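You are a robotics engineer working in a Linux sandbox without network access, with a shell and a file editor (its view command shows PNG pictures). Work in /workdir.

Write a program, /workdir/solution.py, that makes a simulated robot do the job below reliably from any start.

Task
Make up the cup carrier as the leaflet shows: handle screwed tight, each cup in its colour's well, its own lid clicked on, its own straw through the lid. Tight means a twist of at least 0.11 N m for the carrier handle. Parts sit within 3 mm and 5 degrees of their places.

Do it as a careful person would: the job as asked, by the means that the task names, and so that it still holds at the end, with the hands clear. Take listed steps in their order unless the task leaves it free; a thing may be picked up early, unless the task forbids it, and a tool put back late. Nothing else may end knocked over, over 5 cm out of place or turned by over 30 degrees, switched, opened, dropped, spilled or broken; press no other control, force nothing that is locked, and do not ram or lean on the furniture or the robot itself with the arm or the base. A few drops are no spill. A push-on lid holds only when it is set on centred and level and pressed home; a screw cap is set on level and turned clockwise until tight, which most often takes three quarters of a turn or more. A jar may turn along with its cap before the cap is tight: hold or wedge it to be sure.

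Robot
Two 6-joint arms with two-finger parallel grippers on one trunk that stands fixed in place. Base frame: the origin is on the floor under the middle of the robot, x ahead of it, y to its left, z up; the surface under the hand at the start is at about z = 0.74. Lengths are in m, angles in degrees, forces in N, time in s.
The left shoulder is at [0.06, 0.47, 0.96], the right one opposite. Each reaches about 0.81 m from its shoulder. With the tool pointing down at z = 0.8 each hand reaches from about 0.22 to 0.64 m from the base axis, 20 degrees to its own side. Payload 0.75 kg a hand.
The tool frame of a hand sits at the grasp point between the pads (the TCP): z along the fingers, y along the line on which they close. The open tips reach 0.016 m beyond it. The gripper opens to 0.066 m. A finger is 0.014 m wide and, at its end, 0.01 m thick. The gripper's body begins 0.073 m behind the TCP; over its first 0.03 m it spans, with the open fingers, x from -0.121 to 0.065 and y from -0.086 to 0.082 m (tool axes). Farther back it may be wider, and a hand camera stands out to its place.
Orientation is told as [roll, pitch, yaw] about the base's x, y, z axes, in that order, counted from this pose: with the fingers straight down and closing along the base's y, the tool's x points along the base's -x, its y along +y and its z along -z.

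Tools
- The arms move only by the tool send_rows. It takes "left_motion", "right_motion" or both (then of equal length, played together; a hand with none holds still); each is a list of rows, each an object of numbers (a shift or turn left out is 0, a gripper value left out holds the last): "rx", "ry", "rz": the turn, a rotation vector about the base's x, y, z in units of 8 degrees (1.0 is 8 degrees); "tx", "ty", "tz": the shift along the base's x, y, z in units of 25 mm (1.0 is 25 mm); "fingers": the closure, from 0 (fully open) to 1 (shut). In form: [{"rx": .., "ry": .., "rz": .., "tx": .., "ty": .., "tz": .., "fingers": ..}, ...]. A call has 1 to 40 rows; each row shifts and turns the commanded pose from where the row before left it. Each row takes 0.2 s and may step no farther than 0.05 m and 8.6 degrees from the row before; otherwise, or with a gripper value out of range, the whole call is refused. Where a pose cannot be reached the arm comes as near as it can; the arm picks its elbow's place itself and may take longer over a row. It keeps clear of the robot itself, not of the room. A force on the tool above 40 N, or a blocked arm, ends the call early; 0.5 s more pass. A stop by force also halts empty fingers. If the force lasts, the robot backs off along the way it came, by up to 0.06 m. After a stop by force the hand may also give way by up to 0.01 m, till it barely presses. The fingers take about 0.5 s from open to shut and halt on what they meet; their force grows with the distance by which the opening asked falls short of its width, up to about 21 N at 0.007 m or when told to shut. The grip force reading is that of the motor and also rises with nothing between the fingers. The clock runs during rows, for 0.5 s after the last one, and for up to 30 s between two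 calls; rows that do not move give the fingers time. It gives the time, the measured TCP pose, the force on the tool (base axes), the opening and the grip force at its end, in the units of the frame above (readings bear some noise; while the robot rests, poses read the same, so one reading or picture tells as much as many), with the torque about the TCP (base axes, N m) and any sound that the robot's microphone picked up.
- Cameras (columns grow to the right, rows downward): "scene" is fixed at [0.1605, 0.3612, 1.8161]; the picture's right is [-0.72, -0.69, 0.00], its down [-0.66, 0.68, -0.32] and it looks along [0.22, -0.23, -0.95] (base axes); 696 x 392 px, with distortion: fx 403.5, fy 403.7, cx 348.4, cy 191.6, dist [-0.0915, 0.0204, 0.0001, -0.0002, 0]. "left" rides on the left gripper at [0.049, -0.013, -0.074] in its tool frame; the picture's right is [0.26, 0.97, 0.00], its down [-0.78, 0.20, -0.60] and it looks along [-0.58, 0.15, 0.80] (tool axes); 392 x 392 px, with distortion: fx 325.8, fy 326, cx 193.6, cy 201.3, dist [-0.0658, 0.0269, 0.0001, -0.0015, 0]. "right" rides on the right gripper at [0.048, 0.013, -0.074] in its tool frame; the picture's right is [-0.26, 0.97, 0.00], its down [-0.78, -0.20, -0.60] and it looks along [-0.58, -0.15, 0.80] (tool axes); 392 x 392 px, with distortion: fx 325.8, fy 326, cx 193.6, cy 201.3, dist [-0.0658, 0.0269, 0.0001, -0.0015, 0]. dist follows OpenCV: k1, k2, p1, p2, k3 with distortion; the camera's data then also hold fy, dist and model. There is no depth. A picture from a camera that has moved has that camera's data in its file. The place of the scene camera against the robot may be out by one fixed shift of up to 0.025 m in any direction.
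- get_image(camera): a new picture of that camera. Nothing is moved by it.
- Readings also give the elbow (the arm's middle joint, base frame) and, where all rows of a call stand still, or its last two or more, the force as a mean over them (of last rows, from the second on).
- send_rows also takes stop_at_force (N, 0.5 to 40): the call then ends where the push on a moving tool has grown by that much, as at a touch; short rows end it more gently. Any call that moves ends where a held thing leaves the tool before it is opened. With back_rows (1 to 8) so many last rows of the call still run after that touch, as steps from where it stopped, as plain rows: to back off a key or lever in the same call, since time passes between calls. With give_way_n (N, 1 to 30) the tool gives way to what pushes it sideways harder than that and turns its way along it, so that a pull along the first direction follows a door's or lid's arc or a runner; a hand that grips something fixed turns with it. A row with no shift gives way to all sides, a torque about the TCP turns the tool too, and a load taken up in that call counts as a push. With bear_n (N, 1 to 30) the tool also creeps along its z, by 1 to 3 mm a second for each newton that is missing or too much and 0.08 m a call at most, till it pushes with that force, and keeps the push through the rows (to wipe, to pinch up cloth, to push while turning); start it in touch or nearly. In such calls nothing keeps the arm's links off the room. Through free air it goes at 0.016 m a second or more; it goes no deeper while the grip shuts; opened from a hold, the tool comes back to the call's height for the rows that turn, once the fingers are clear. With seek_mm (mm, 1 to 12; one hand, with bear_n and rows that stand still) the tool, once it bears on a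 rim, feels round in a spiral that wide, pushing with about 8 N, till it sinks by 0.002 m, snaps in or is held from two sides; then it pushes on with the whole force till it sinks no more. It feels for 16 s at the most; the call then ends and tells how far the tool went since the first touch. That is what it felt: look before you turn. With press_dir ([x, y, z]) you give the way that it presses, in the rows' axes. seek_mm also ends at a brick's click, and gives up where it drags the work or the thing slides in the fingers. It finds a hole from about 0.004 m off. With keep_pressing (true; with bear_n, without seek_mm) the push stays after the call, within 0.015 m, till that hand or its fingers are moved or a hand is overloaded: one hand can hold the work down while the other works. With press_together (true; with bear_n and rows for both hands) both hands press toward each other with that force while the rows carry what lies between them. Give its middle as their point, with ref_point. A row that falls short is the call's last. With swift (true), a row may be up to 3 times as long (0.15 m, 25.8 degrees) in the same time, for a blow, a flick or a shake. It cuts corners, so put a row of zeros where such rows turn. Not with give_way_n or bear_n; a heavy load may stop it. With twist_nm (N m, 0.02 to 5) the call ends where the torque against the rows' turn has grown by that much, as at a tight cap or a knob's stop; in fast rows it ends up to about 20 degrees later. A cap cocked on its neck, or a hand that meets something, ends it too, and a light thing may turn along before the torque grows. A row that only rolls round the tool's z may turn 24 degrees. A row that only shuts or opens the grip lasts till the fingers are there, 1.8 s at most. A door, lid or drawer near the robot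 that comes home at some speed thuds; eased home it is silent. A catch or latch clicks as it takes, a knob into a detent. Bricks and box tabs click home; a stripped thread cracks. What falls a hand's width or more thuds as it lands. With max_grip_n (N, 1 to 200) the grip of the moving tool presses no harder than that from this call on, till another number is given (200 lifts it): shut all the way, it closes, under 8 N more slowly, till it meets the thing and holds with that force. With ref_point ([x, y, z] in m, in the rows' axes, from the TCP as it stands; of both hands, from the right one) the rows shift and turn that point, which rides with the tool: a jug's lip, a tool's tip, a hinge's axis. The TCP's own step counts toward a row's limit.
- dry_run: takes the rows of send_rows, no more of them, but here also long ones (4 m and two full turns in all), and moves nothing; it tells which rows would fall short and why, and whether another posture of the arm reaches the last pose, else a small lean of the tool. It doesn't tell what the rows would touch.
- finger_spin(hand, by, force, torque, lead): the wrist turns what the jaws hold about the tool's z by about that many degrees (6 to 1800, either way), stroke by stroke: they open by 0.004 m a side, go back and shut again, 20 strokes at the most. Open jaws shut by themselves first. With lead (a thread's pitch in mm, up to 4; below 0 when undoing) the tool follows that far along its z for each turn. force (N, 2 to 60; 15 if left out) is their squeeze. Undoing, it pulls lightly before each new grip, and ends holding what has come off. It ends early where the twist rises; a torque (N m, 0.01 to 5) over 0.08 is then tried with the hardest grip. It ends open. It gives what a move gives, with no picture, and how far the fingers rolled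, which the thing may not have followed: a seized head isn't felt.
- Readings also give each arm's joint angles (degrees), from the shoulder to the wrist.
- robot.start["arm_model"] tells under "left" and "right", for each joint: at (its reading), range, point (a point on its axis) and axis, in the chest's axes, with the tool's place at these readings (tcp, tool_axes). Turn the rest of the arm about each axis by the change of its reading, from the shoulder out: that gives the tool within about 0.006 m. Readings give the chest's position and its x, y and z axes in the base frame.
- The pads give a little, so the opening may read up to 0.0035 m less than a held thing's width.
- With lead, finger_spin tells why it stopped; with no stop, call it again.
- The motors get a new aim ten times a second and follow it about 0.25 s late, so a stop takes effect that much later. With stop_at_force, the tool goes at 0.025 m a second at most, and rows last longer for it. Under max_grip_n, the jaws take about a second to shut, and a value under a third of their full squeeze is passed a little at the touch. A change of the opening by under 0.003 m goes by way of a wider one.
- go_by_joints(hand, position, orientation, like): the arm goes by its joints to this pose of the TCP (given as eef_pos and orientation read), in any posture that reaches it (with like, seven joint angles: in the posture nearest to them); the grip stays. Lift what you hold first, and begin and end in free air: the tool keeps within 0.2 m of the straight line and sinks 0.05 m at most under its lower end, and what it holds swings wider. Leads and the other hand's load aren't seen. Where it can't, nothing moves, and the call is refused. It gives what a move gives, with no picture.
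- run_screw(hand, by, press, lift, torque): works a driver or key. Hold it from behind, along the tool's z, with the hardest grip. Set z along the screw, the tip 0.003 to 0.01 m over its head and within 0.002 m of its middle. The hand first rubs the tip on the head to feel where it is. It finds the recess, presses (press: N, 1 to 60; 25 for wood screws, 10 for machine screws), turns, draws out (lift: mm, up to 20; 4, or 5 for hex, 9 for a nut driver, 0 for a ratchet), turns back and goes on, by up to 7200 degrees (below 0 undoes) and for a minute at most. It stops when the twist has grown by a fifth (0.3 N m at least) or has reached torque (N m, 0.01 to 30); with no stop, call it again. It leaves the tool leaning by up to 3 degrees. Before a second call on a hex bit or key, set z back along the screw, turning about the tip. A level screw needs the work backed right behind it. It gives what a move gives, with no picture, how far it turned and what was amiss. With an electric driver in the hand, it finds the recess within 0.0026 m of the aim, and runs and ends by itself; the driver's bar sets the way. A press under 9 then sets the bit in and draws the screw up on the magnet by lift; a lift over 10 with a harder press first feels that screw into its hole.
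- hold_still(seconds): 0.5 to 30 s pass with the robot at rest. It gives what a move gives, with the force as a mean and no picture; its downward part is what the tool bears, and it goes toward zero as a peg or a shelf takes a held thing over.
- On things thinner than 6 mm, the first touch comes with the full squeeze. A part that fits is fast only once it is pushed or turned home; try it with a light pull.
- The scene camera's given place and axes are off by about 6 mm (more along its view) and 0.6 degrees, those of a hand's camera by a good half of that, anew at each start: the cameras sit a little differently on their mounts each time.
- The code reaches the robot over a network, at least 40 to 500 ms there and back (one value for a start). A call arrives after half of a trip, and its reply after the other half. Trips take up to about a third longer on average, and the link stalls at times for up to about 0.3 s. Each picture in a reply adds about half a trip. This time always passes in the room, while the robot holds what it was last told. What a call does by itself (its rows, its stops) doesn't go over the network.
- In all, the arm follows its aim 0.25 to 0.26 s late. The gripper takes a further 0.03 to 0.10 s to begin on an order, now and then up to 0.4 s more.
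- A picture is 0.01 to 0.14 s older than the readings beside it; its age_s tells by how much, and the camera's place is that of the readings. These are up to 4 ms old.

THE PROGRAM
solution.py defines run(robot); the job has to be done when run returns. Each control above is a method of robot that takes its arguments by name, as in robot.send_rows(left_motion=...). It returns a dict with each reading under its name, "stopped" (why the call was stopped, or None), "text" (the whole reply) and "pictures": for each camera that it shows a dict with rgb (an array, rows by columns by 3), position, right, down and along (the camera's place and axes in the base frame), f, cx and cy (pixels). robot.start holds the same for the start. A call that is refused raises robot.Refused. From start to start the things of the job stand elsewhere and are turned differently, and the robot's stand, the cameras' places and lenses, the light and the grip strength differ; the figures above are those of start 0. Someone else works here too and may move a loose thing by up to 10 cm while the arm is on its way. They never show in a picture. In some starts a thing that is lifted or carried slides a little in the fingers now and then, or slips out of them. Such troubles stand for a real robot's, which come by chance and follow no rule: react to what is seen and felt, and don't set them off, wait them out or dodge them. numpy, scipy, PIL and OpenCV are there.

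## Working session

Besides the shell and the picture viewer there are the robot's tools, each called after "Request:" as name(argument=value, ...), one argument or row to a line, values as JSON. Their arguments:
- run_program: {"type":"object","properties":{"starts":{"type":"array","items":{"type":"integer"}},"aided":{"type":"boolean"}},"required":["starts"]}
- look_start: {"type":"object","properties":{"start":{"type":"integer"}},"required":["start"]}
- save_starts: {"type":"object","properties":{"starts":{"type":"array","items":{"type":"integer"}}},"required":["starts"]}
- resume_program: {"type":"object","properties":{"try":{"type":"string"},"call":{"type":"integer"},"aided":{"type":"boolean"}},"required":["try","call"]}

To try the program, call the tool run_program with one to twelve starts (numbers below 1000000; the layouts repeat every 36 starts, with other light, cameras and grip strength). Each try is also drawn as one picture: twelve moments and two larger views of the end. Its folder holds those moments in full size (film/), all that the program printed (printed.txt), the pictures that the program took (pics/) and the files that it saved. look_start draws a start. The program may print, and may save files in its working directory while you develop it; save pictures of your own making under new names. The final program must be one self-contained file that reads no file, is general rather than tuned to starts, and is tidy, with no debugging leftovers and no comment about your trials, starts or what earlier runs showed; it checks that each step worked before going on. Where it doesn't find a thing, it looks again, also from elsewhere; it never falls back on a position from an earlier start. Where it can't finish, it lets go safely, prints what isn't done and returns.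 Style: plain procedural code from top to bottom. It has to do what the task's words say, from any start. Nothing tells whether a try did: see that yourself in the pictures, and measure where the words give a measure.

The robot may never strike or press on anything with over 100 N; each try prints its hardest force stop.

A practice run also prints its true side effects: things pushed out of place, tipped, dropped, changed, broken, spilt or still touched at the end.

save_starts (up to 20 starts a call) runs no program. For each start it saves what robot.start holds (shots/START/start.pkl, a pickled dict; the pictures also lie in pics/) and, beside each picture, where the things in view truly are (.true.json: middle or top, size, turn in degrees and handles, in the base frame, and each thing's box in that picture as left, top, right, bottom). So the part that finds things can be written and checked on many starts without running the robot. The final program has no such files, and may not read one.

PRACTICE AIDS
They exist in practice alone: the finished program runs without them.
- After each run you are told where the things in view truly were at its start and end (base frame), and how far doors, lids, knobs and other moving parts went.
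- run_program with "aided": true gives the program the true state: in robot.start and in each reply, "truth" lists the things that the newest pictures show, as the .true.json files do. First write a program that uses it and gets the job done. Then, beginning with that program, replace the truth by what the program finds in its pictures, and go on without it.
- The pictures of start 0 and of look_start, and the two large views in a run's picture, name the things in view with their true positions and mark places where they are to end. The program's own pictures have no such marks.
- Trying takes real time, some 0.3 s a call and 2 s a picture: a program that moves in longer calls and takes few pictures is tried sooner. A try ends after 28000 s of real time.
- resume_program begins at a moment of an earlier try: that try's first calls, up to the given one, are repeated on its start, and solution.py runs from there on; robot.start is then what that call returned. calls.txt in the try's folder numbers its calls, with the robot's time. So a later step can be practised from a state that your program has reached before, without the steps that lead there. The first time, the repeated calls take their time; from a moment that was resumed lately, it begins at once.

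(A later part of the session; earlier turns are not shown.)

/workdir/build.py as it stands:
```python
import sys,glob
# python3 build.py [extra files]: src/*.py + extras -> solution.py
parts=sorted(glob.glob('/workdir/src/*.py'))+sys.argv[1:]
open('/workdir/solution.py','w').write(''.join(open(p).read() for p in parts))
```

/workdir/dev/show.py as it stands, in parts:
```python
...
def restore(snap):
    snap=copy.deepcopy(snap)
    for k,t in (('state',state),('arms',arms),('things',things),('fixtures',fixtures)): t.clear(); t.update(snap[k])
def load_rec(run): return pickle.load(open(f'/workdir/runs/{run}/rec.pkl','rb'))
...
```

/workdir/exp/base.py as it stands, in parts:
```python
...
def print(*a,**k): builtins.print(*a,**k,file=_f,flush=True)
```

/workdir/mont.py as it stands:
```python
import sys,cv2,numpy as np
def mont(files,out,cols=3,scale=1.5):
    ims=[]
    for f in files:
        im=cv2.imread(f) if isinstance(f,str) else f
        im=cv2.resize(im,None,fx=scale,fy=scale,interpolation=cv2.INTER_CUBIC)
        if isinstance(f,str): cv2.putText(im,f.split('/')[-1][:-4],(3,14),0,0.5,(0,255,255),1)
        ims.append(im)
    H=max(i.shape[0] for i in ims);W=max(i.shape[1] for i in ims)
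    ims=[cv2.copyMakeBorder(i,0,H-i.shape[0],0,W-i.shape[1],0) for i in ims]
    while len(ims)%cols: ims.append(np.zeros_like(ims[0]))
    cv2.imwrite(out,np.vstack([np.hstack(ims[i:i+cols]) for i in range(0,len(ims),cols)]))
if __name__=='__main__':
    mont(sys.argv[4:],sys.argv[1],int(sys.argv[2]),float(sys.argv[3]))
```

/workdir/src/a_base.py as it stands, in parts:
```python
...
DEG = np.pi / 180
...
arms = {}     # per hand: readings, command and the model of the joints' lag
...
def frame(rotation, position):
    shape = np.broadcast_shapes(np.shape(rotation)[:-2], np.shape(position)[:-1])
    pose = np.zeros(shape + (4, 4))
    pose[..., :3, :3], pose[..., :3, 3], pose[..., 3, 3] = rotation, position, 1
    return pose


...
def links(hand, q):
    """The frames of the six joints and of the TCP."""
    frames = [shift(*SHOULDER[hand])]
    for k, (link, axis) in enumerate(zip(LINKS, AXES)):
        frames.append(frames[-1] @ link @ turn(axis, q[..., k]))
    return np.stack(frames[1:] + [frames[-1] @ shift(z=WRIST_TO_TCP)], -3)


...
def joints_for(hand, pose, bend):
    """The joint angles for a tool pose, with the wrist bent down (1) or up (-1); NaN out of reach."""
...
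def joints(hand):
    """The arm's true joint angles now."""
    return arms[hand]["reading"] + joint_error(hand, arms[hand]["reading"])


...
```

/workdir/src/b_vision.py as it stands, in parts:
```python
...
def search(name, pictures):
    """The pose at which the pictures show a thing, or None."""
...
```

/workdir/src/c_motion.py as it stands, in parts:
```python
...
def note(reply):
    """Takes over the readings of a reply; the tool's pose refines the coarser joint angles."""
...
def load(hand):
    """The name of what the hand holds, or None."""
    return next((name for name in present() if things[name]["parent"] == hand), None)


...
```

View /workdir/runs/012_start18/film.png

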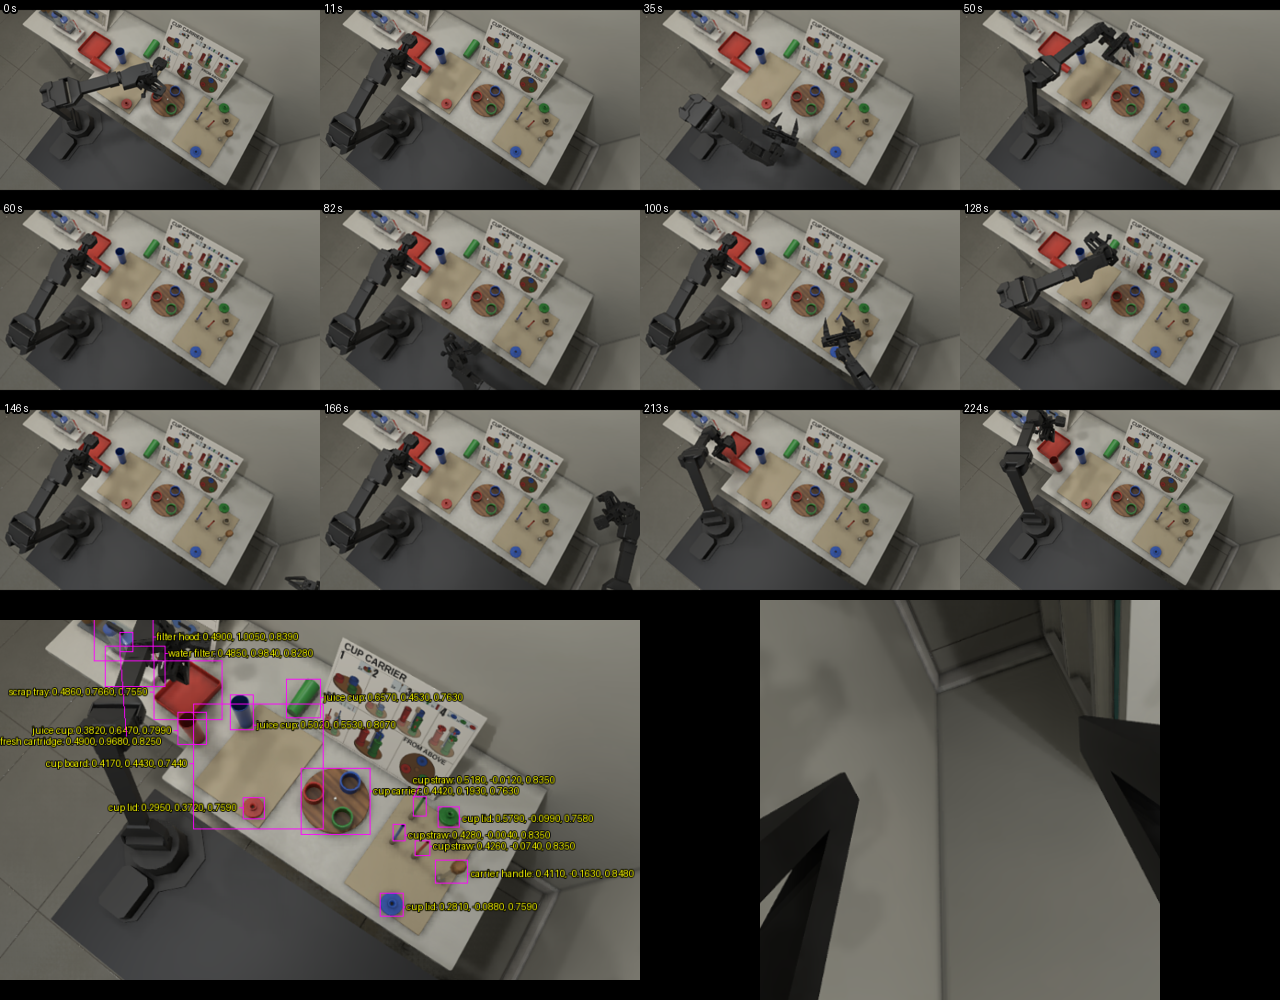

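```bash
cd /workdir && python3 build.py && cd dev && python3 - <<'EOF'
from show import *
rec=load_rec('012_start0'); restore(rec[46]['snap'])
for i in (46,48,49,50):
    e=rec[i-1]
    if 'r' in e and 'right_eef_pos' in e['r']: print(i,e['name'],e['r']['right_eef_pos'],e['r']['right_joint angles'],e['r']['right_elbow'],e['r']['right_contact_force'])
r=rec[47]['r']; note(r); F=links('right',joints('right')); print('wrist',F[4,:3,3],'elbow',F[2,:3,3]); print(rec[47]['text'])
EOF
grep -v -E "KEY|obs" /workdir/runs/012_start0/log.txt | awk 'NR>24 && NR<42' | cut -c1-200
```

```text
46 send_rows [0.3835, -0.3641, 1.0578] [-8.1, 2.4, 0.0, 103.1, 49.1, 96.3, -11.6] [0.13, -0.4798, 1.2573] [5.7, -0.8, 1.4]
48 send_rows [0.4947, -0.5765, 1.1172] [-37.0, 15.0, 0.0, 79.8, 62.0, 94.3, 105.4] [0.1679, -0.55, 1.2333] [-14.6, 21.3, -7.0]
49 go_by_joints [0.4941, -0.5751, 1.1172] [-36.8, 14.8, 0.0, 80.0, 62.0, 94.2, 105.3] [0.1684, -0.5523, 1.2356] [-3.1, 1.3, -0.1]
50 send_rows [0.4583, -0.0406, 1.0732] [47.5, 31.4, 0.0, 45.4, -0.9, 77.6, 124.9] [0.1981, -0.3163, 1.1871] [5.3, 6.0, 3.2]
wrist [ 0.40957424 -0.72804527  1.21053366] elbow [ 0.16897092 -0.55043908  1.23432625]
 the tool's z of: [70.0, -280.0]
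the right forearm leant on something, up to 45 N
chest position: [-0.0007, 0.0011, 0.9599]
chest axes: [[1.0, 0.0003, 0.0007], [-0.0003, 1.0, -0.0012], [-0.0007, 0.0012, 1.0]]
hardest press of base, trunk or arm so far: 43 N
stops so far: 1
stopped in row 21 (right hand): the arm was blocked (forearm on something outside); the commanded pose is now the measured one
[46 112s]   move right 10 err [ 2.75 -1.1  -1.96] dq [-0.16  0.53 -0.24  0.04 -0.2  -0.3 ] q [ -8.   2. 103.  48.  96. -12.] F [5.7, -0.8, 1.4]
[48 116s] STOP stopped in row 21 (right hand): the arm was blocked (forearm on something outside); the commanded pose is now the measured one
[50 120s]   move right 21 err [1.09 0.26 0.15] dq [-0.05  0.07 -0.09 -0.03 -0.2   0.05] q [ 48.  31.  45.  -2.  77. 124.] F [5.3, 6.0, 3.2]
[52 123s]   move right 6 err [ 2.69  0.33 -6.23] dq [-0.24  0.68  0.05 -0.01 -0.35 -0.  ] q [ 61.  24.  66. -11.  75. 157.] F [3.8, 5.4, -0.4]
[54 126s]   move right 9 err [-1.11  1.13  1.48] dq [ 0.12 -0.26  0.28  0.06 -0.48 -0.13] q [ 48.  14.  63. -18.  62. 105.] F [5.0, 5.1, 4.9]
[56 130s]   move right 19 err [-2.73  2.11  0.33] dq [ 0.5  -0.38  0.12 -0.02  0.5   0.24] q [ -4. -35. 115.  -0.  85.   0.] F [-3.0, 0.4, -2.0]
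[58 161s]   move left 17 err [ 0.26 -0.3   0.83] dq [-0.04  0.27 -0.71  0.05  0.84  0.08] q [ -14.    8.   81.   -0.   47. -115.] F [2.6, -1.0, 2.1]
[60 164s]   move left 10 err [1.25 1.65 1.68] dq [ 0.15  0.06 -0.38  0.16  0.44 -0.04] q [ -46.   21.   72.   27.   70. -119.] F [-5.4, 5.1, -3.2]
[62 167s]   move left 9 err [0.9  0.14 1.34] dq [-0.    0.12 -0.35  0.16  0.28  0.04] q [-30.  -9. 109.  19.  74. -94.] F [2.8, -0.7, 2.6]
[64 171s]   move left 12 err [-0.2  -0.56 -2.  ] dq [-0.43 -0.27  0.59  0.32 -0.55 -0.31] q [  5. -35. 116.   0.  84.  -0.] F [-2.4, -1.3, -3.3]
[65 177s]   move right 27 err [-1.06 -1.16 -1.51] dq [-0.45 -0.14  0.34  0.34  0.34 -0.5 ] q [ -7. -36. 132.  61.  41. 121.] F [-4.1, 1.5, -2.0]
[67 180s]   move right 7 err [-0.02 -0.34 -1.7 ] dq [ 0.04  0.12  0.13 -0.09 -0.21 -0.16] q [-15. -14. 125.  57.  42. 142.] F [4.2, -2.3, 0.9]
[69 183s]   move right 7 err [ 2.62 -0.75 -0.96] dq [ 0.08  0.56 -0.46 -0.19  0.01 -0.05] q [-17. -13.  93.  38.  67. 162.] F [5.8, -1.9, 4.7]
[71 187s]   move right 28 err [-1.42  0.33  0.18] dq [ 0.51 -0.34  0.18 -0.51  0.05  0.65] q [ -4. -35. 115.  -1.  85.   1.] F [-2.4, -0.5, -0.8]
[72 198s] left offs [[-0.03  0.51 -0.35  1.33  0.29 -0.1 ]
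 [ 0.   -0.04 -0.1  -0.37 -0.38 -0.  ]
 [ 0.   -0.   -0.    0.   -0.01  0.  ]] mount [ 0.19 -1.18 -4.45  3.06 -1.21 -0.57] lag [[ 0.1   0.02 -0.03 -0.13 -0.33  0.07]
```

View /workdir/runs/012_start0/film.png

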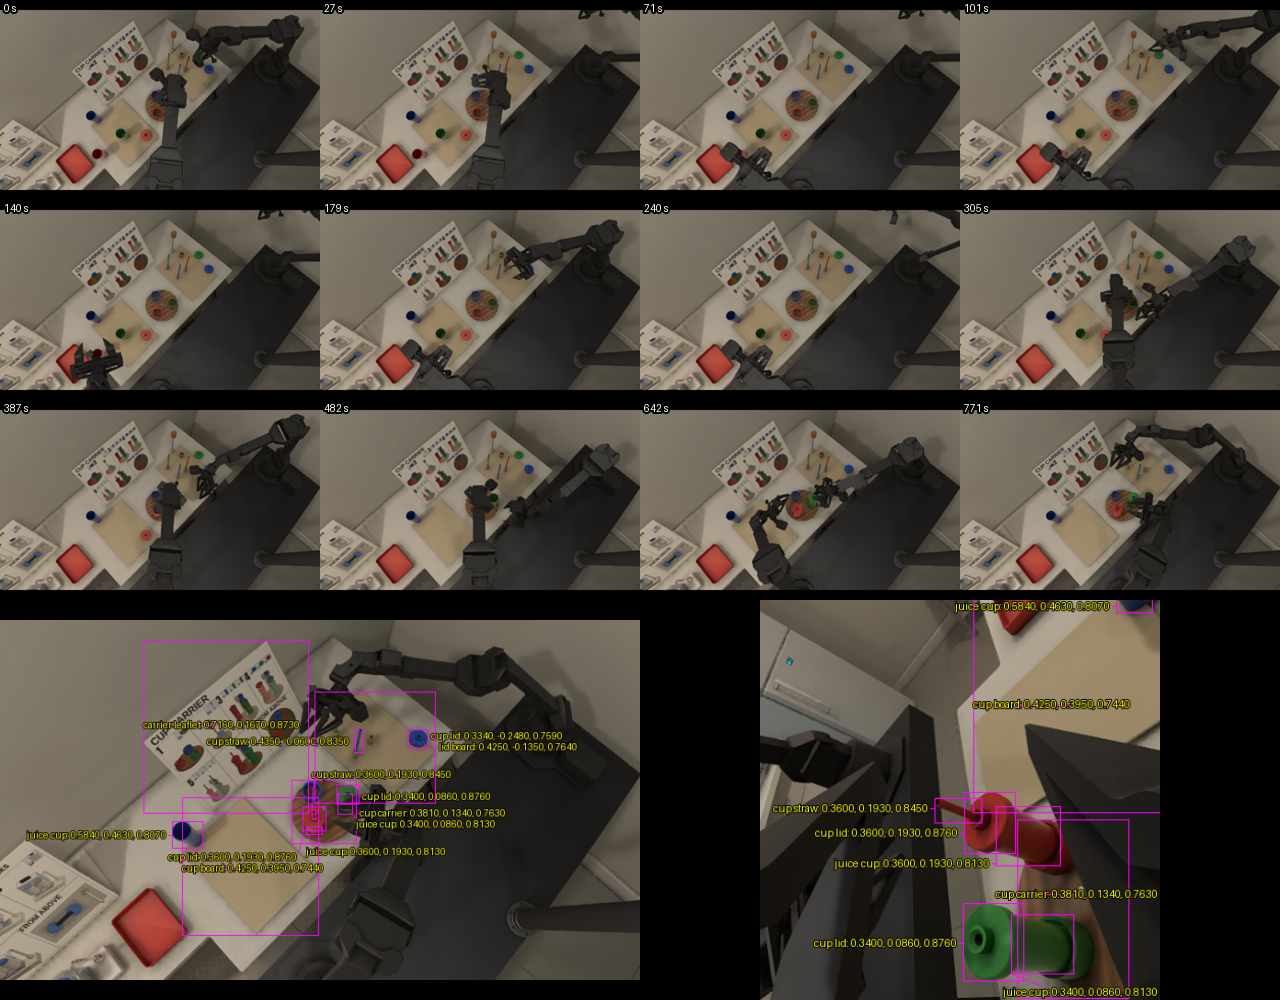

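```bash
cd /workdir/dev && python3 - <<'EOF'
from show import *
import json,glob
rec=load_rec('012_start18'); r=rec[71]['r']; print(r['left_eef_pos'],r['left_joint angles'],r['left_finger_gap'],len(rec[71]['k']['left_motion']))
p=np.array(rec[69]['r']['left_eef_pos'])
print([ (p+np.cumsum([[w['tx'],w['ty'],w['tz']] for w in rec[71]['k']['left_motion']],0)*.025)[k].round(2).tolist() for k in range(0,len(rec[71]['k']['left_motion']),3)])
acc={}; L=[]
for s in range(36):
    T={}
    for f in glob.glob(f'/workdir/shots/{s}/pics/*.true.json'):
        for t in json.load(open(f))['things']: T[t['name'],tuple(t['centre'])]=t
    lf=[t for t in T.values() if t['name']=='carrier leaflet']
    if not lf: print(s,'no leaflet'); continue
    lf=lf[0]; c=np.array(lf['centre']); L.append([*c[:2],lf['yaw']])
    for t in T.values(): acc.setdefault(t['name'],[]).append([*(np.array(t['centre'])-c)[:2],t['foot_top_z'][1],max(t['size'][:2])])
L=np.array(L); print('leaflet',L.min(0),L.max(0))
for k,v in acc.items(): v=np.array(v); print(k,len(v),v.min(0).round(2),v.max(0).round(2))
EOF
```

```text
[0.4475, 0.6779, 0.9437] [-31.9, 24.1, 0.0, 79.5, 8.0, 85.1, -90.6] 0.0 40
[[0.4, 0.68, 0.83], [0.39, 0.7, 0.86], [0.41, 0.69, 0.88], [0.44, 0.68, 0.94], [0.45, 0.67, 0.97], [0.46, 0.65, 0.98], [0.47, 0.64, 0.98], [0.49, 0.56, 0.97], [0.49, 0.47, 0.97], [0.49, 0.41, 0.97], [0.48, 0.38, 0.95], [0.46, 0.33, 0.93], [0.44, 0.28, 0.91], [0.42, 0.25, 0.9]]
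2 no leaflet
5 no leaflet
6 no leaflet
8 no leaflet
9 no leaflet
10 no leaflet
13 no leaflet
14 no leaflet
17 no leaflet
19 no leaflet
20 no leaflet
21 no leaflet
23 no leaflet
24 no leaflet
27 no leaflet
28 no leaflet
29 no leaflet
32 no leaflet
33 no leaflet
34 no leaflet
35 no leaflet
leaflet [ 6.62e-01 -1.60e-02 -9.30e+01] [  0.768   0.216 -88.   ]
cup carrier 15 [-0.35 -0.12  0.79  0.19] [-0.25  0.03  0.79  0.19]
juice cup 45 [-0.35  0.12  0.8   0.05] [-0.    0.47  0.87  0.05]
cup straw 45 [-0.28 -0.37  0.92  0.01] [-0.18 -0.15  0.92  0.01]
carrier handle 15 [-0.35 -0.43  0.94  0.03] [-0.12  0.04  0.95  0.03]
cup lid 44 [-0.45 -0.54  0.76  0.06] [-0.12  0.36  0.78  0.06]
lid board 15 [-0.29 -0.38  0.79  0.32] [-0.28 -0.23  0.79  0.32]
cup board 15 [-0.3   0.15  0.75  0.32] [-0.28  0.3   0.75  0.32]
carrier leaflet 15 [0.   0.   1.   0.42] [0.   0.   1.   0.42]
```

```bash
cd /workdir && python3 - <<'EOF'
import re,numpy as np
np.set_printoptions(precision=2,suppress=True,linewidth=200)
rows=[]
for l in open('runs/012_start0/log.txt'):
    if 'KEY' in l or 'obs' in l and 'left' not in l: continue
    m=re.search(r'\[(\d+) .*move (\w+) (\d+) err \[(.*?)\] dq \[(.*?)\] q \[(.*?)\]',l)
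    if m: rows.append((int(m[1]),m[2],int(m[3]),np.array(m[4].split(),float),np.array(m[5].split(),float)))
S=[];E=[]
for a,b in zip(rows,rows[1:]):
    if b[2]==1 and b[0]==a[0]+1 and a[1]==b[1] and not 149<b[0]<155: S.append(-a[4]); E.append(b[4])
S=np.array(S);E=np.array(E); print(len(S))
for j in range(6):
    s,e=S[:,j],E[:,j]; out=[]
    for lo,hi in ((0,.03),(.03,.07),(.07,.12),(.12,.2),(.2,1)):
        k=(np.abs(s)>=lo)&(np.abs(s)<hi)
        if k.sum(): out.append('%.2f-%.2f n%d over %+.2f sd %.2f'%(lo,hi,k.sum(),np.mean(e[k]*np.sign(s[k])),np.std(e[k]*np.sign(s[k]))))
    print(j,' | '.join(out))
for r in rows:
    if 160<r[0]<172: print(r[0],r[2],r[3],r[4])
EOF
```

```text
56
0 0.00-0.03 n16 over -0.01 sd 0.02 | 0.03-0.07 n22 over -0.02 sd 0.05 | 0.07-0.12 n13 over -0.06 sd 0.03 | 0.12-0.20 n5 over +0.00 sd 0.05
1 0.00-0.03 n13 over -0.01 sd 0.01 | 0.03-0.07 n15 over +0.01 sd 0.07 | 0.07-0.12 n7 over -0.02 sd 0.09 | 0.12-0.20 n6 over -0.08 sd 0.13 | 0.20-1.00 n15 over -0.12 sd 0.16
2 0.00-0.03 n4 over +0.00 sd 0.04 | 0.03-0.07 n7 over +0.25 sd 0.12 | 0.07-0.12 n7 over +0.11 sd 0.18 | 0.12-0.20 n16 over +0.14 sd 0.25 | 0.20-1.00 n22 over -0.02 sd 0.21
3 0.00-0.03 n8 over +0.01 sd 0.10 | 0.03-0.07 n10 over -0.02 sd 0.07 | 0.07-0.12 n21 over -0.03 sd 0.11 | 0.12-0.20 n7 over +0.08 sd 0.12 | 0.20-1.00 n10 over +0.05 sd 0.24
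4 0.00-0.03 n9 over -0.02 sd 0.16 | 0.03-0.07 n11 over +0.04 sd 0.13 | 0.07-0.12 n14 over -0.03 sd 0.21 | 0.12-0.20 n8 over -0.05 sd 0.18 | 0.20-1.00 n14 over -0.04 sd 0.19
5 0.00-0.03 n9 over -0.02 sd 0.21 | 0.03-0.07 n12 over +0.03 sd 0.14 | 0.07-0.12 n8 over +0.05 sd 0.19 | 0.12-0.20 n11 over +0.03 sd 0.17 | 0.20-1.00 n16 over -0.01 sd 0.20
162 2 [-0.7  -0.73 -2.56] [-0.03  0.24  0.16 -0.24 -0.32  0.12]
163 1 [-0.47  0.51 -1.76] [-0.03  0.18  0.1   0.08  0.   -0.29]
164 1 [ 0.56 -0.5  -0.46] [-0.03  0.17 -0.17  0.08  0.01 -0.28]
165 1 [-0.94  0.79 -0.39] [-0.04 -0.15  0.32  0.07 -0.11 -0.08]
166 1 [ 0.5  -0.47  0.46] [-0.03 -0.02 -0.08  0.08 -0.07 -0.07]
168 1 [-0.91  0.84 -1.37] [ 0.01 -0.    0.29 -0.03 -0.11  0.02]
169 1 [ 0.47 -0.6   0.86] [ 0.01 -0.04 -0.13 -0.07 -0.01  0.04]
170 1 [-0.21  0.05 -1.22] [ 0.02  0.05  0.17 -0.07 -0.23  0.04]
171 1 [ 1.16 -1.18  0.97] [ 0.02  0.02 -0.24 -0.07 -0.09  0.05]
```

```bash
cd /workdir/dev && python3 - <<'EOF'
from show import *
rec=load_rec('012_start0'); restore(rec[157]['snap']); hand='left'
T=arms[hand]['command'].copy(); q0=arms[hand]['reading'].copy(); print(arms[hand]['lag'].T/DEG)
for i in range(158,176):
    e=rec[i]
    if e['name']!='send_rows' or 'left_motion' not in e['k']: continue
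    C=[]
    for w in e['k']['left_motion']:
        T=frame(Rotation.from_rotvec(np.array([w.get(a,0) for a in('rx','ry','rz')])*8*DEG).as_matrix()@T[:3,:3],T[:3,3]+np.array([w.get(a,0) for a in('tx','ty','tz')])*.025); C.append(joints_for(hand,T,1))
    note(e['r']); q=arms[hand]['reading']
    print(i+1,'moved',((q-q0)/DEG).round(2),'late-q',((C[-2]-q)/DEG).round(2),'mid-q',((C[-1]-q)/DEG).round(2)); q0=q.copy()
EOF
```

```text
[[ 0.14731797  0.46669863 -0.79539065 -0.03286591 -0.04436227  0.10382809]
 [ 0.         -0.14499037  0.09963234 -0.67253141 -0.78042794  0.        ]
 [ 0.19214476  0.66641923  0.39919483  0.10237896  0.14615826  0.13027114]]
162 moved [-1.1  -0.24  2.03  1.21 -1.62 -1.67] late-q [-0.01 -1.39 -0.22  0.3   0.17 -0.13] mid-q [ 0.18 -0.72 -0.62  0.2   0.31  0.  ]
163 moved [ 0.   -0.05 -0.07  0.32  0.32 -0.41] late-q [ 0.38 -1.43 -1.    0.07  0.23  0.24] mid-q [ 0.19 -0.75 -0.6  -0.05  0.09  0.37]
164 moved [-0.   -0.   -0.26  0.    0.01  0.  ] late-q [ 0.37 -1.49 -0.77 -0.18  0.09  0.49] mid-q [ 0.19 -0.8  -0.37 -0.07  0.08  0.36]
165 moved [-0.01 -0.32  0.49 -0.   -0.13  0.19] late-q [ 0.39 -1.23 -0.46 -0.17  0.16  0.39] mid-q [ 0.2  -0.52 -0.85 -0.07  0.21  0.25]
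166 moved [ 0.01  0.14 -0.39  0.01  0.04  0.  ] late-q [ 0.38  0.08 -0.95 -0.18  0.3   0.41] mid-q [ 0.19 -0.62 -0.56 -0.07  0.16  0.26]
168 moved [ 0.   -0.02  0.37 -0.   -0.04 -0.  ] late-q [ 0.07 -1.1  -0.52  0.14  0.34  0.07] mid-q [ 0.14 -0.63 -0.9   0.04  0.2   0.17]
169 moved [ 0.   -0.03 -0.42 -0.03  0.1   0.01] late-q [ 0.06 -0.55 -0.88  0.18  0.24  0.05] mid-q [ 0.14 -0.59 -0.49  0.07  0.1   0.16]
170 moved [ 0.    0.1   0.29 -0.   -0.22  0.  ] late-q [ 0.05  0.02 -0.35  0.19  0.35  0.01] mid-q [ 0.14 -0.68 -0.74  0.08  0.32  0.15]
171 moved [ 0.   -0.03 -0.41  0.01  0.13  0.  ] late-q [ 0.02 -1.35 -0.72  0.19  0.32  0.  ] mid-q [ 0.13 -0.65 -0.33  0.08  0.19  0.15]
172 moved [-0.01 -0.04  0.35 -0.01  0.11 -0.01] late-q [-0.   -1.09 -0.22  0.2   0.25  0.01] mid-q [ 0.15 -0.61 -0.6   0.09  0.11  0.15]
174 moved [-0.    0.79  1.01  0.03 -1.88 -0.  ] late-q [ 0.07  0.05 -0.4   0.17  0.18 -0.03] mid-q [ 0.15 -0.65 -0.78  0.06  0.32  0.11]
175 moved [-0.    0.35  0.3  -0.   -0.64  0.  ] late-q [ 0.06  0.02 -0.36  0.18  0.15 -0.  ] mid-q [ 0.14 -0.68 -0.74  0.07  0.29  0.14]
176 moved [ 0.03 -0.04  0.28 -0.   -0.68 -0.03] late-q [ 0.03  0.39 -0.32  0.2   0.17  0.02] mid-q [ 0.12 -0.31 -0.7   0.09  0.31  0.16]
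```

```bash
cd /workdir && ls && wc -l src/*.py dev/*.py exp/*.py
```

```text
build.py
dev
exp
kin.py
mont.py
pics
runs
shots
solution.py
src
start0
sub.py
v
   340 src/a_base.py
   372 src/b_vision.py
   325 src/c_motion.py
   195 src/d_survey.py
   233 src/e_grasp.py
    35 dev/mock.py
    31 dev/show.py
    32 dev/t1.py
    12 dev/t10.py
    13 dev/t11.py
     8 dev/t12.py
     7 dev/t13.py
     9 dev/t14.py
    22 dev/t15.py
    15 dev/t16.py
    26 dev/t17.py
    13 dev/t18.py
    16 dev/t19.py
    40 dev/t2.py
    25 dev/t20.py
    10 dev/t21.py
    19 dev/t22.py
    35 dev/t23.py
     7 dev/t24.py
    14 dev/t25.py
    17 dev/t26.py
    12 dev/t3.py
    31 dev/t4.py
    52 dev/t5.py
    48 dev/t6.py
    12 dev/v1.py
   106 dev/vis0.py
    89 dev/wrap.py
    84 exp/base.py
    21 exp/e1.py
    22 exp/e2.py
    44 exp/e3.py
    27 exp/e4.py
    31 exp/e5.py
     8 exp/x1.py
    40 exp/x2.py
  2498 total
```

```bash
cd /workdir && cat src/a_base.py
```

```text
"""Make up the cup carrier: handle, cups, lids and straws, in the leaflet's order.

The joint readings are some degrees off, so one Kalman filter holds the errors of the arms and
cameras together with the poses of all things, and is fed with outlines found in the pictures.
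Grasps, views and paths are planned against that model.

Lengths are in m and angles in radians. Poses are 4 x 4 frames; a thing's frame lies at its foot,
with z along its axis. Small motions are 6-vectors: shift, then turn.
"""
import cv2
import numpy as np
from scipy.spatial.transform import Rotation

HANDS = ("left", "right")
OTHER = {"left": "right", "right": "left"}
COLOURS = ("red", "green", "blue")
PLAIN, RED, GREEN, BLUE, WOOD, DARK, RUBBER = range(7)
LABELS = {"red": RED, "green": GREEN, "blue": BLUE}
TABLE = 0.74
DEG = np.pi / 180
UP = np.array([0.0, 0.0, 1.0])

state = {}    # the robot, its last reply and the filter
arms = {}     # per hand: readings, command and the model of the joints' lag
things = {}   # per camera or thing: its parent, its pose on it and its shape
fixtures = {}  # obstacles that are not tracked
chance = np.random.default_rng(1)


class Setback(Exception):
    """A step did not work out; the text says which."""


# ---------------------------------------------------------------- frames

inverse = np.linalg.inv


def norm(vectors):
    return np.sqrt((vectors * vectors).sum(-1))


def unit(vectors):
    return vectors / (norm(vectors)[..., None] + 1e-12)


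def frame(rotation, position):
    shape = np.broadcast_shapes(np.shape(rotation)[:-2], np.shape(position)[:-1])
    pose = np.zeros(shape + (4, 4))
    pose[..., :3, :3], pose[..., :3, 3], pose[..., 3, 3] = rotation, position, 1
    return pose


def shift(x=0.0, y=0.0, z=0.0):
    return frame(np.eye(3), np.stack(np.broadcast_arrays(x, y, z), -1))


def turn(axis, angle):
    pose = frame(np.eye(3), np.zeros(np.shape(angle) + (3,)))
    i, j = (axis + 1) % 3, (axis + 2) % 3
    pose[..., i, i] = pose[..., j, j] = np.cos(angle)
    pose[..., j, i], pose[..., i, j] = np.sin(angle), -np.sin(angle)
    return pose


def pointing(axis, position):
    """The frame at position whose z is turned onto axis by the shortest way."""
    half = unit(unit(axis) + [1e-6, 0, 1])
    rotation = (2 * half[..., :, None] * half[..., None, :] - np.eye(3)) * [-1, -1, 1]
    return frame(rotation, position)


def put(pose, points):
    return points @ np.swapaxes(pose[..., :3, :3], -1, -2) + pose[..., None, :3, 3]


def twist(motion):
    return frame(Rotation.from_rotvec(motion[..., 3:]).as_matrix(), motion[..., :3])


def untwist(pose):
    return np.r_[pose[:3, 3], Rotation.from_matrix(pose[:3, :3]).as_rotvec()]


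def adjoint(pose):
    """Carries a small motion from the axes of pose into those that pose is given in."""
    matrix = np.zeros((6, 6))
    matrix[:3, :3] = matrix[3:, 3:] = pose[:3, :3]
    matrix[:3, 3:] = np.cross(pose[:3, 3], pose[:3, :3], axis=0)
    return matrix


def spread(metres, degrees, about=np.eye(4)):
    """The covariance of a pose that may shift and turn this much along the axes of about."""
    root = adjoint(about) * np.r_[np.ones(3) * metres, np.ones(3) * degrees * DEG]
    return root @ root.T


# ---------------------------------------------------------------- arms

SHOULDER = {"left": np.array([0.06, 0.47, 0.96]), "right": np.array([0.06, -0.47, 0.96])}
LINKS = [shift(), shift(), shift(0.06, 0, 0.3), shift(), shift(0, 0, 0.3), shift()]
AXES = [2, 1, 1, 2, 1, 2]
WRIST_TO_TCP = 0.1997
LOWEST = np.array([-110, -80, 25, -168, -98, -168]) * DEG
HIGHEST = np.array([110, 66, 165, 168, 116, 168]) * DEG
OPEN = 0.066


def links(hand, q):
    """The frames of the six joints and of the TCP."""
    frames = [shift(*SHOULDER[hand])]
    for k, (link, axis) in enumerate(zip(LINKS, AXES)):
        frames.append(frames[-1] @ link @ turn(axis, q[..., k]))
    return np.stack(frames[1:] + [frames[-1] @ shift(z=WRIST_TO_TCP)], -3)


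def tool(hand, q):
    return links(hand, q)[..., 6, :, :]


def screws(frames):
    """The small motion, in base axes, that each joint gives the tool."""
    axes = frames[np.arange(6), :3, AXES]
    return np.c_[np.cross(frames[:6, :3, 3], axes), axes].T


def moments(frames):
    """Roughly the torque (N m) that the arm's own weight puts on each joint."""
    elbow, wrist, tcp = (frames[k, :3, 3] for k in (2, 4, 6))
    masses = [(2, 8, (frames[1, :3, 3] + elbow) / 2), (3, 9, (elbow + wrist) / 2), (6, 8, (wrist + tcp) / 2)]
    motions = screws(frames)
    return -sum((np.arange(6) < carried_by) * weight * (motions[2] + np.cross(point, UP) @ motions[3:])
                for carried_by, weight, point in masses)


def joints_for(hand, pose, bend):
    """The joint angles for a tool pose, with the wrist bent down (1) or up (-1); NaN out of reach."""
    wrist = pose[..., :3, 3] - WRIST_TO_TCP * pose[..., :3, 2] - SHOULDER[hand]
    upper, lower, kink = np.hypot(0.06, 0.3), 0.3, np.arctan2(0.06, 0.3)
    cosine = (norm(wrist) ** 2 - upper ** 2 - lower ** 2) / (2 * upper * lower)
    elbow = np.arccos(np.where(np.abs(cosine) < 1, cosine, np.nan))
    waist = np.arctan2(wrist[..., 1], wrist[..., 0])
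    shoulder = (np.arctan2(norm(wrist[..., :2]), wrist[..., 2])
                - np.arctan2(lower * np.sin(elbow), upper + lower * np.cos(elbow)))
    rest = turn(1, -shoulder - elbow) @ turn(2, -waist) @ pose
    return np.stack([waist, shoulder - kink, elbow + kink,
                     np.arctan2(bend * rest[..., 1, 2], bend * rest[..., 0, 2]),
                     bend * np.arccos(np.clip(rest[..., 2, 2], -1, 1)),
                     np.arctan2(bend * rest[..., 2, 1], -bend * rest[..., 2, 0])], -1)


def within_limits(hand, q):
    reading = q - state["x"][SLOTS[hand]][:6]
    return ((reading > LOWEST) & (reading < HIGHEST)).all(-1)


# ---------------------------------------------------------------- shapes

def round_part(label, profile, x=0.0, y=0.0, sides=64):
    """A convex part turned from a profile of (height, radius)."""
    angles = (np.arange(sides) + 0.5) * 2 * np.pi / sides
    points = np.array([[x + r * np.cos(a), y + r * np.sin(a), z] for z, r in profile for a in angles])
    radius, low, high = max(r for _, r in profile), profile[0][0], profile[-1][0]
    return dict(label=label, points=points, centre=shift(x, y, (low + high) / 2),
                size=np.array([radius, radius, (high - low) / 2, radius]))


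def box_part(label, length, width, height):
    half = np.array([length, width, height]) / 2
    corners = np.array([[x, y, z] for z in (0, 2) for x in (-1, 1) for y in (-1, 1)])
    return dict(label=label, points=corners * half, centre=shift(z=half[2]), size=np.r_[half, 1.0])


PLATE = 0.0135      # the carrier's thickness
WELL_TOP = 0.046
STUD_TOP = 0.028
CUP = 0.118
LID = 0.022
STRAW = 0.175
SOCKET = 0.048      # the height of the sockets in which the straws stand
KNOB = 0.18         # the height of the knob's middle on the handle
WELLS = {colour: 0.0625 * np.array([np.cos(angle * DEG), np.sin(angle * DEG)])
         for colour, angle in zip(COLOURS, (-150, -30, 90))}

# The corners of a finger in the tool's frame, when shut.
FINGER = np.array([[x, y, 0.0157] for x in (-0.0012, 0.0088) for y in (0, 0.00175)]
                  + [[x, y, -0.04] for x in (-0.0204, 0.02) for y in (0.0052, 0.0258)])

SHAPES = {
    "open fingers": [dict(box_part(RUBBER, 0.001, 0.001, 0.001), points=(FINGER + [0, OPEN / 2, 0]) * [1, side, 1]) for side in (1, -1)],
    "carrier": [round_part(WOOD, [(0, 0.0957), (0.002, 0.097), (PLATE, 0.097)])]
    + [round_part(LABELS[c], [(PLATE, 0.029), (WELL_TOP, 0.029)], *WELLS[c]) for c in COLOURS],
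    "handle": [round_part(WOOD, [(0.16, 0.016), (0.2, 0.016)], sides=8),
               round_part(PLAIN, [(0, 0.01), (0.016, 0.01), (0.022, 0.005)]),
               round_part(PLAIN, [(0.022, 0.005), (0.16, 0.005)])],
    "tray": [box_part(RED, 0.17, 0.14, 0.03)],
}
SOCKETS = {"red": (0.01, 0.005), "green": (0.1, 0.07), "blue": (0.01, 0.075), "handle": (0.1, -0.05)}
RACK = [round_part(PLAIN, [(0, radius), (SOCKET, radius)], *place) for radius, place in zip((0.007, 0.007, 0.007, 0.015), SOCKETS.values())]
for colour, label in LABELS.items():
    SHAPES[colour + " cup"] = [round_part(label, [(0, 0.0202), (0.113, 0.0245)]),
                               round_part(label, [(0.113, 0.026), (CUP, 0.026)])]
    SHAPES[colour + " lid"] = [round_part(label, [(0, 0.0295), (0.011, 0.0295)]),
                               round_part(label, [(0.011, 0.011), (LID, 0.011)])]
    SHAPES[colour + " straw"] = [round_part(label, [(0, 0.004), (STRAW, 0.004)], sides=32)]


def kind(name):
    return name.split()[-1]


def solids(placed):
    """Stacks the parts of {name: (pose, parts)}; each part counts as a box cut by a cylinder."""
    rows = [(name, index, pose @ part["centre"], part["size"], part["label"])
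            for name, (pose, parts) in placed.items() for index, part in enumerate(parts)]
    names, indices, poses, sizes, labels = (np.array(column) for column in zip(*rows))
    return dict(name=names, index=indices, into=inverse(poses), size=sizes, label=labels)


def distances(bodies, points):
    """The signed distance of each point (columns) from each solid (rows)."""
    into = bodies["into"].astype(np.float32)
    x, y, z = np.abs(into[:, :3, :3] @ points.T.astype(np.float32) + into[:, :3, 3:]).transpose(1, 0, 2)
    half_x, half_y, half_z, radius = bodies["size"].T[:, :, None].astype(np.float32)
    across = np.maximum(np.maximum(x - half_x, y - half_y), np.sqrt(x * x + y * y) - radius)
    along = z - half_z
    return np.sqrt(np.maximum(across, 0) ** 2 + np.maximum(along, 0) ** 2) + np.minimum(np.maximum(across, along), 0)


def ray_hits(bodies, eye, points, margin):
    """Where the rays from eye enter each solid: 1 at the point, infinite where they miss."""
    start = put(bodies["into"], eye[None])
    way = put(bodies["into"], points) - start + 1e-12
    size = bodies["size"][:, None] + margin
    reach = size[..., :3] * np.sign(way)
    a, b = (way[..., :2] ** 2).sum(-1), (way * start)[..., :2].sum(-1)
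    square = b * b - a * ((start[..., :2] ** 2).sum(-1) - size[..., 3] ** 2)
    root = np.sqrt(np.maximum(square, 0))
    enter = np.maximum(((-reach - start) / way).max(-1), (-b - root) / a)
    leave = np.minimum(((reach - start) / way).min(-1), (-b + root) / a)
    return np.where((square > 0) & (enter < leave) & (leave > 0), enter, np.inf)


# ---------------------------------------------------------------- the filter

CAMERAS = ("left camera", "right camera", "scene camera")
SLOTS = {hand: slice(18 * k, 18 * k + 18) for k, hand in enumerate(HANDS)}
SLOTS.update({name: slice(36 + 6 * k, 42 + 6 * k) for k, name in enumerate(CAMERAS + tuple(SHAPES))})
STATES = 36 + 6 * (len(CAMERAS) + len(SHAPES))

# An arm's true angles: its readings + a fixed offset + sag under its weight + slack that comes and goes.
OFFSET = np.array([2, 2, 2, 4, 4, 4]) * DEG
SAG = np.array([0.01, 0.1, 0.1, 0.5, 0.5, 0.01]) * DEG
SLACK = np.array([0.04, 0.04, 0.04, 0.08, 0.08, 0.08]) * DEG


def joint_error(hand, reading):
    offset, sag, slack = state["x"][SLOTS[hand]].reshape(3, 6)
    return offset + sag * moments(links(hand, reading)) + slack


def joints(hand):
    """The arm's true joint angles now."""
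    return arms[hand]["reading"] + joint_error(hand, arms[hand]["reading"])


def readings():
    return {hand: arms[hand]["reading"] for hand in HANDS}


def locate(name, at=None):
    """The pose of a hand, camera or thing at the given readings, and its derivative by the filter's state."""
    derivative = np.zeros((6, STATES))
    if name is None:
        return np.eye(4), derivative
    if name in HANDS:
        reading = (at or readings())[name]
        frames = links(name, reading + joint_error(name, reading))
        motions = screws(frames)
        derivative[:, SLOTS[name]] = np.c_[motions, motions * moments(frames), motions]
        return frames[6], derivative
    parent, derivative = locate(things[name]["parent"], at)
    pose = parent @ things[name]["base"] @ twist(state["x"][SLOTS[name]])
    derivative[:, SLOTS[name]] = adjoint(pose)
    return pose, derivative


def where(name):
    return locate(name)[0]


def attach(name, parent, pose, doubt):
    """From now on name, which is at pose within the covariance doubt, rides on parent."""
    things[name] = dict(parent=parent, base=inverse(where(parent)) @ pose)
    slot = SLOTS[name]
    state["x"][slot] = state["P"][slot] = state["P"][:, slot] = 0
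    loosen(name, doubt)


def loosen(name, doubt):
    state["P"][SLOTS[name], SLOTS[name]] += doubt


def fade_slack(hand, moved):
    kept = 0.95 * np.exp(-moved / 0.7)
    slot = slice(SLOTS[hand].start + 12, SLOTS[hand].stop)
    state["x"][slot] *= kept
    state["P"][slot] *= kept
    state["P"][:, slot] *= kept
    state["P"][slot, slot] += np.diag(SLACK ** 2) * (1 - kept ** 2)


def gain(covariance, derivative, noise):
    """The Kalman gain, and the covariance of the surprise."""
    expected = derivative @ covariance @ derivative.T + noise
    return np.linalg.solve(expected, derivative @ covariance).T, expected


def feed(derivative, surprise, noise):
    """Updates the filter with a measurement."""
    weights, expected = gain(state["P"], derivative, noise)
    state["x"] += weights @ surprise
    state["P"] -= weights @ expected @ weights.T


def align(name, pose, metres, degrees):
    """Tells the filter that a thing is at pose, within these doubts along the thing's axes."""
    now, derivative = locate(name)
    feed(adjoint(inverse(now)) @ derivative, untwist(inverse(now) @ pose), spread(metres, degrees))


def present():
    return [name for name in SHAPES if name in things]


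def surroundings(skip=(), more=None):
    """All known things and fixtures, and any more that are given, as solids."""
    placed = {name: (where(name), SHAPES[name]) for name in present()} | fixtures | (more or {})
    return solids({name: entry for name, entry in placed.items() if name not in skip})
```

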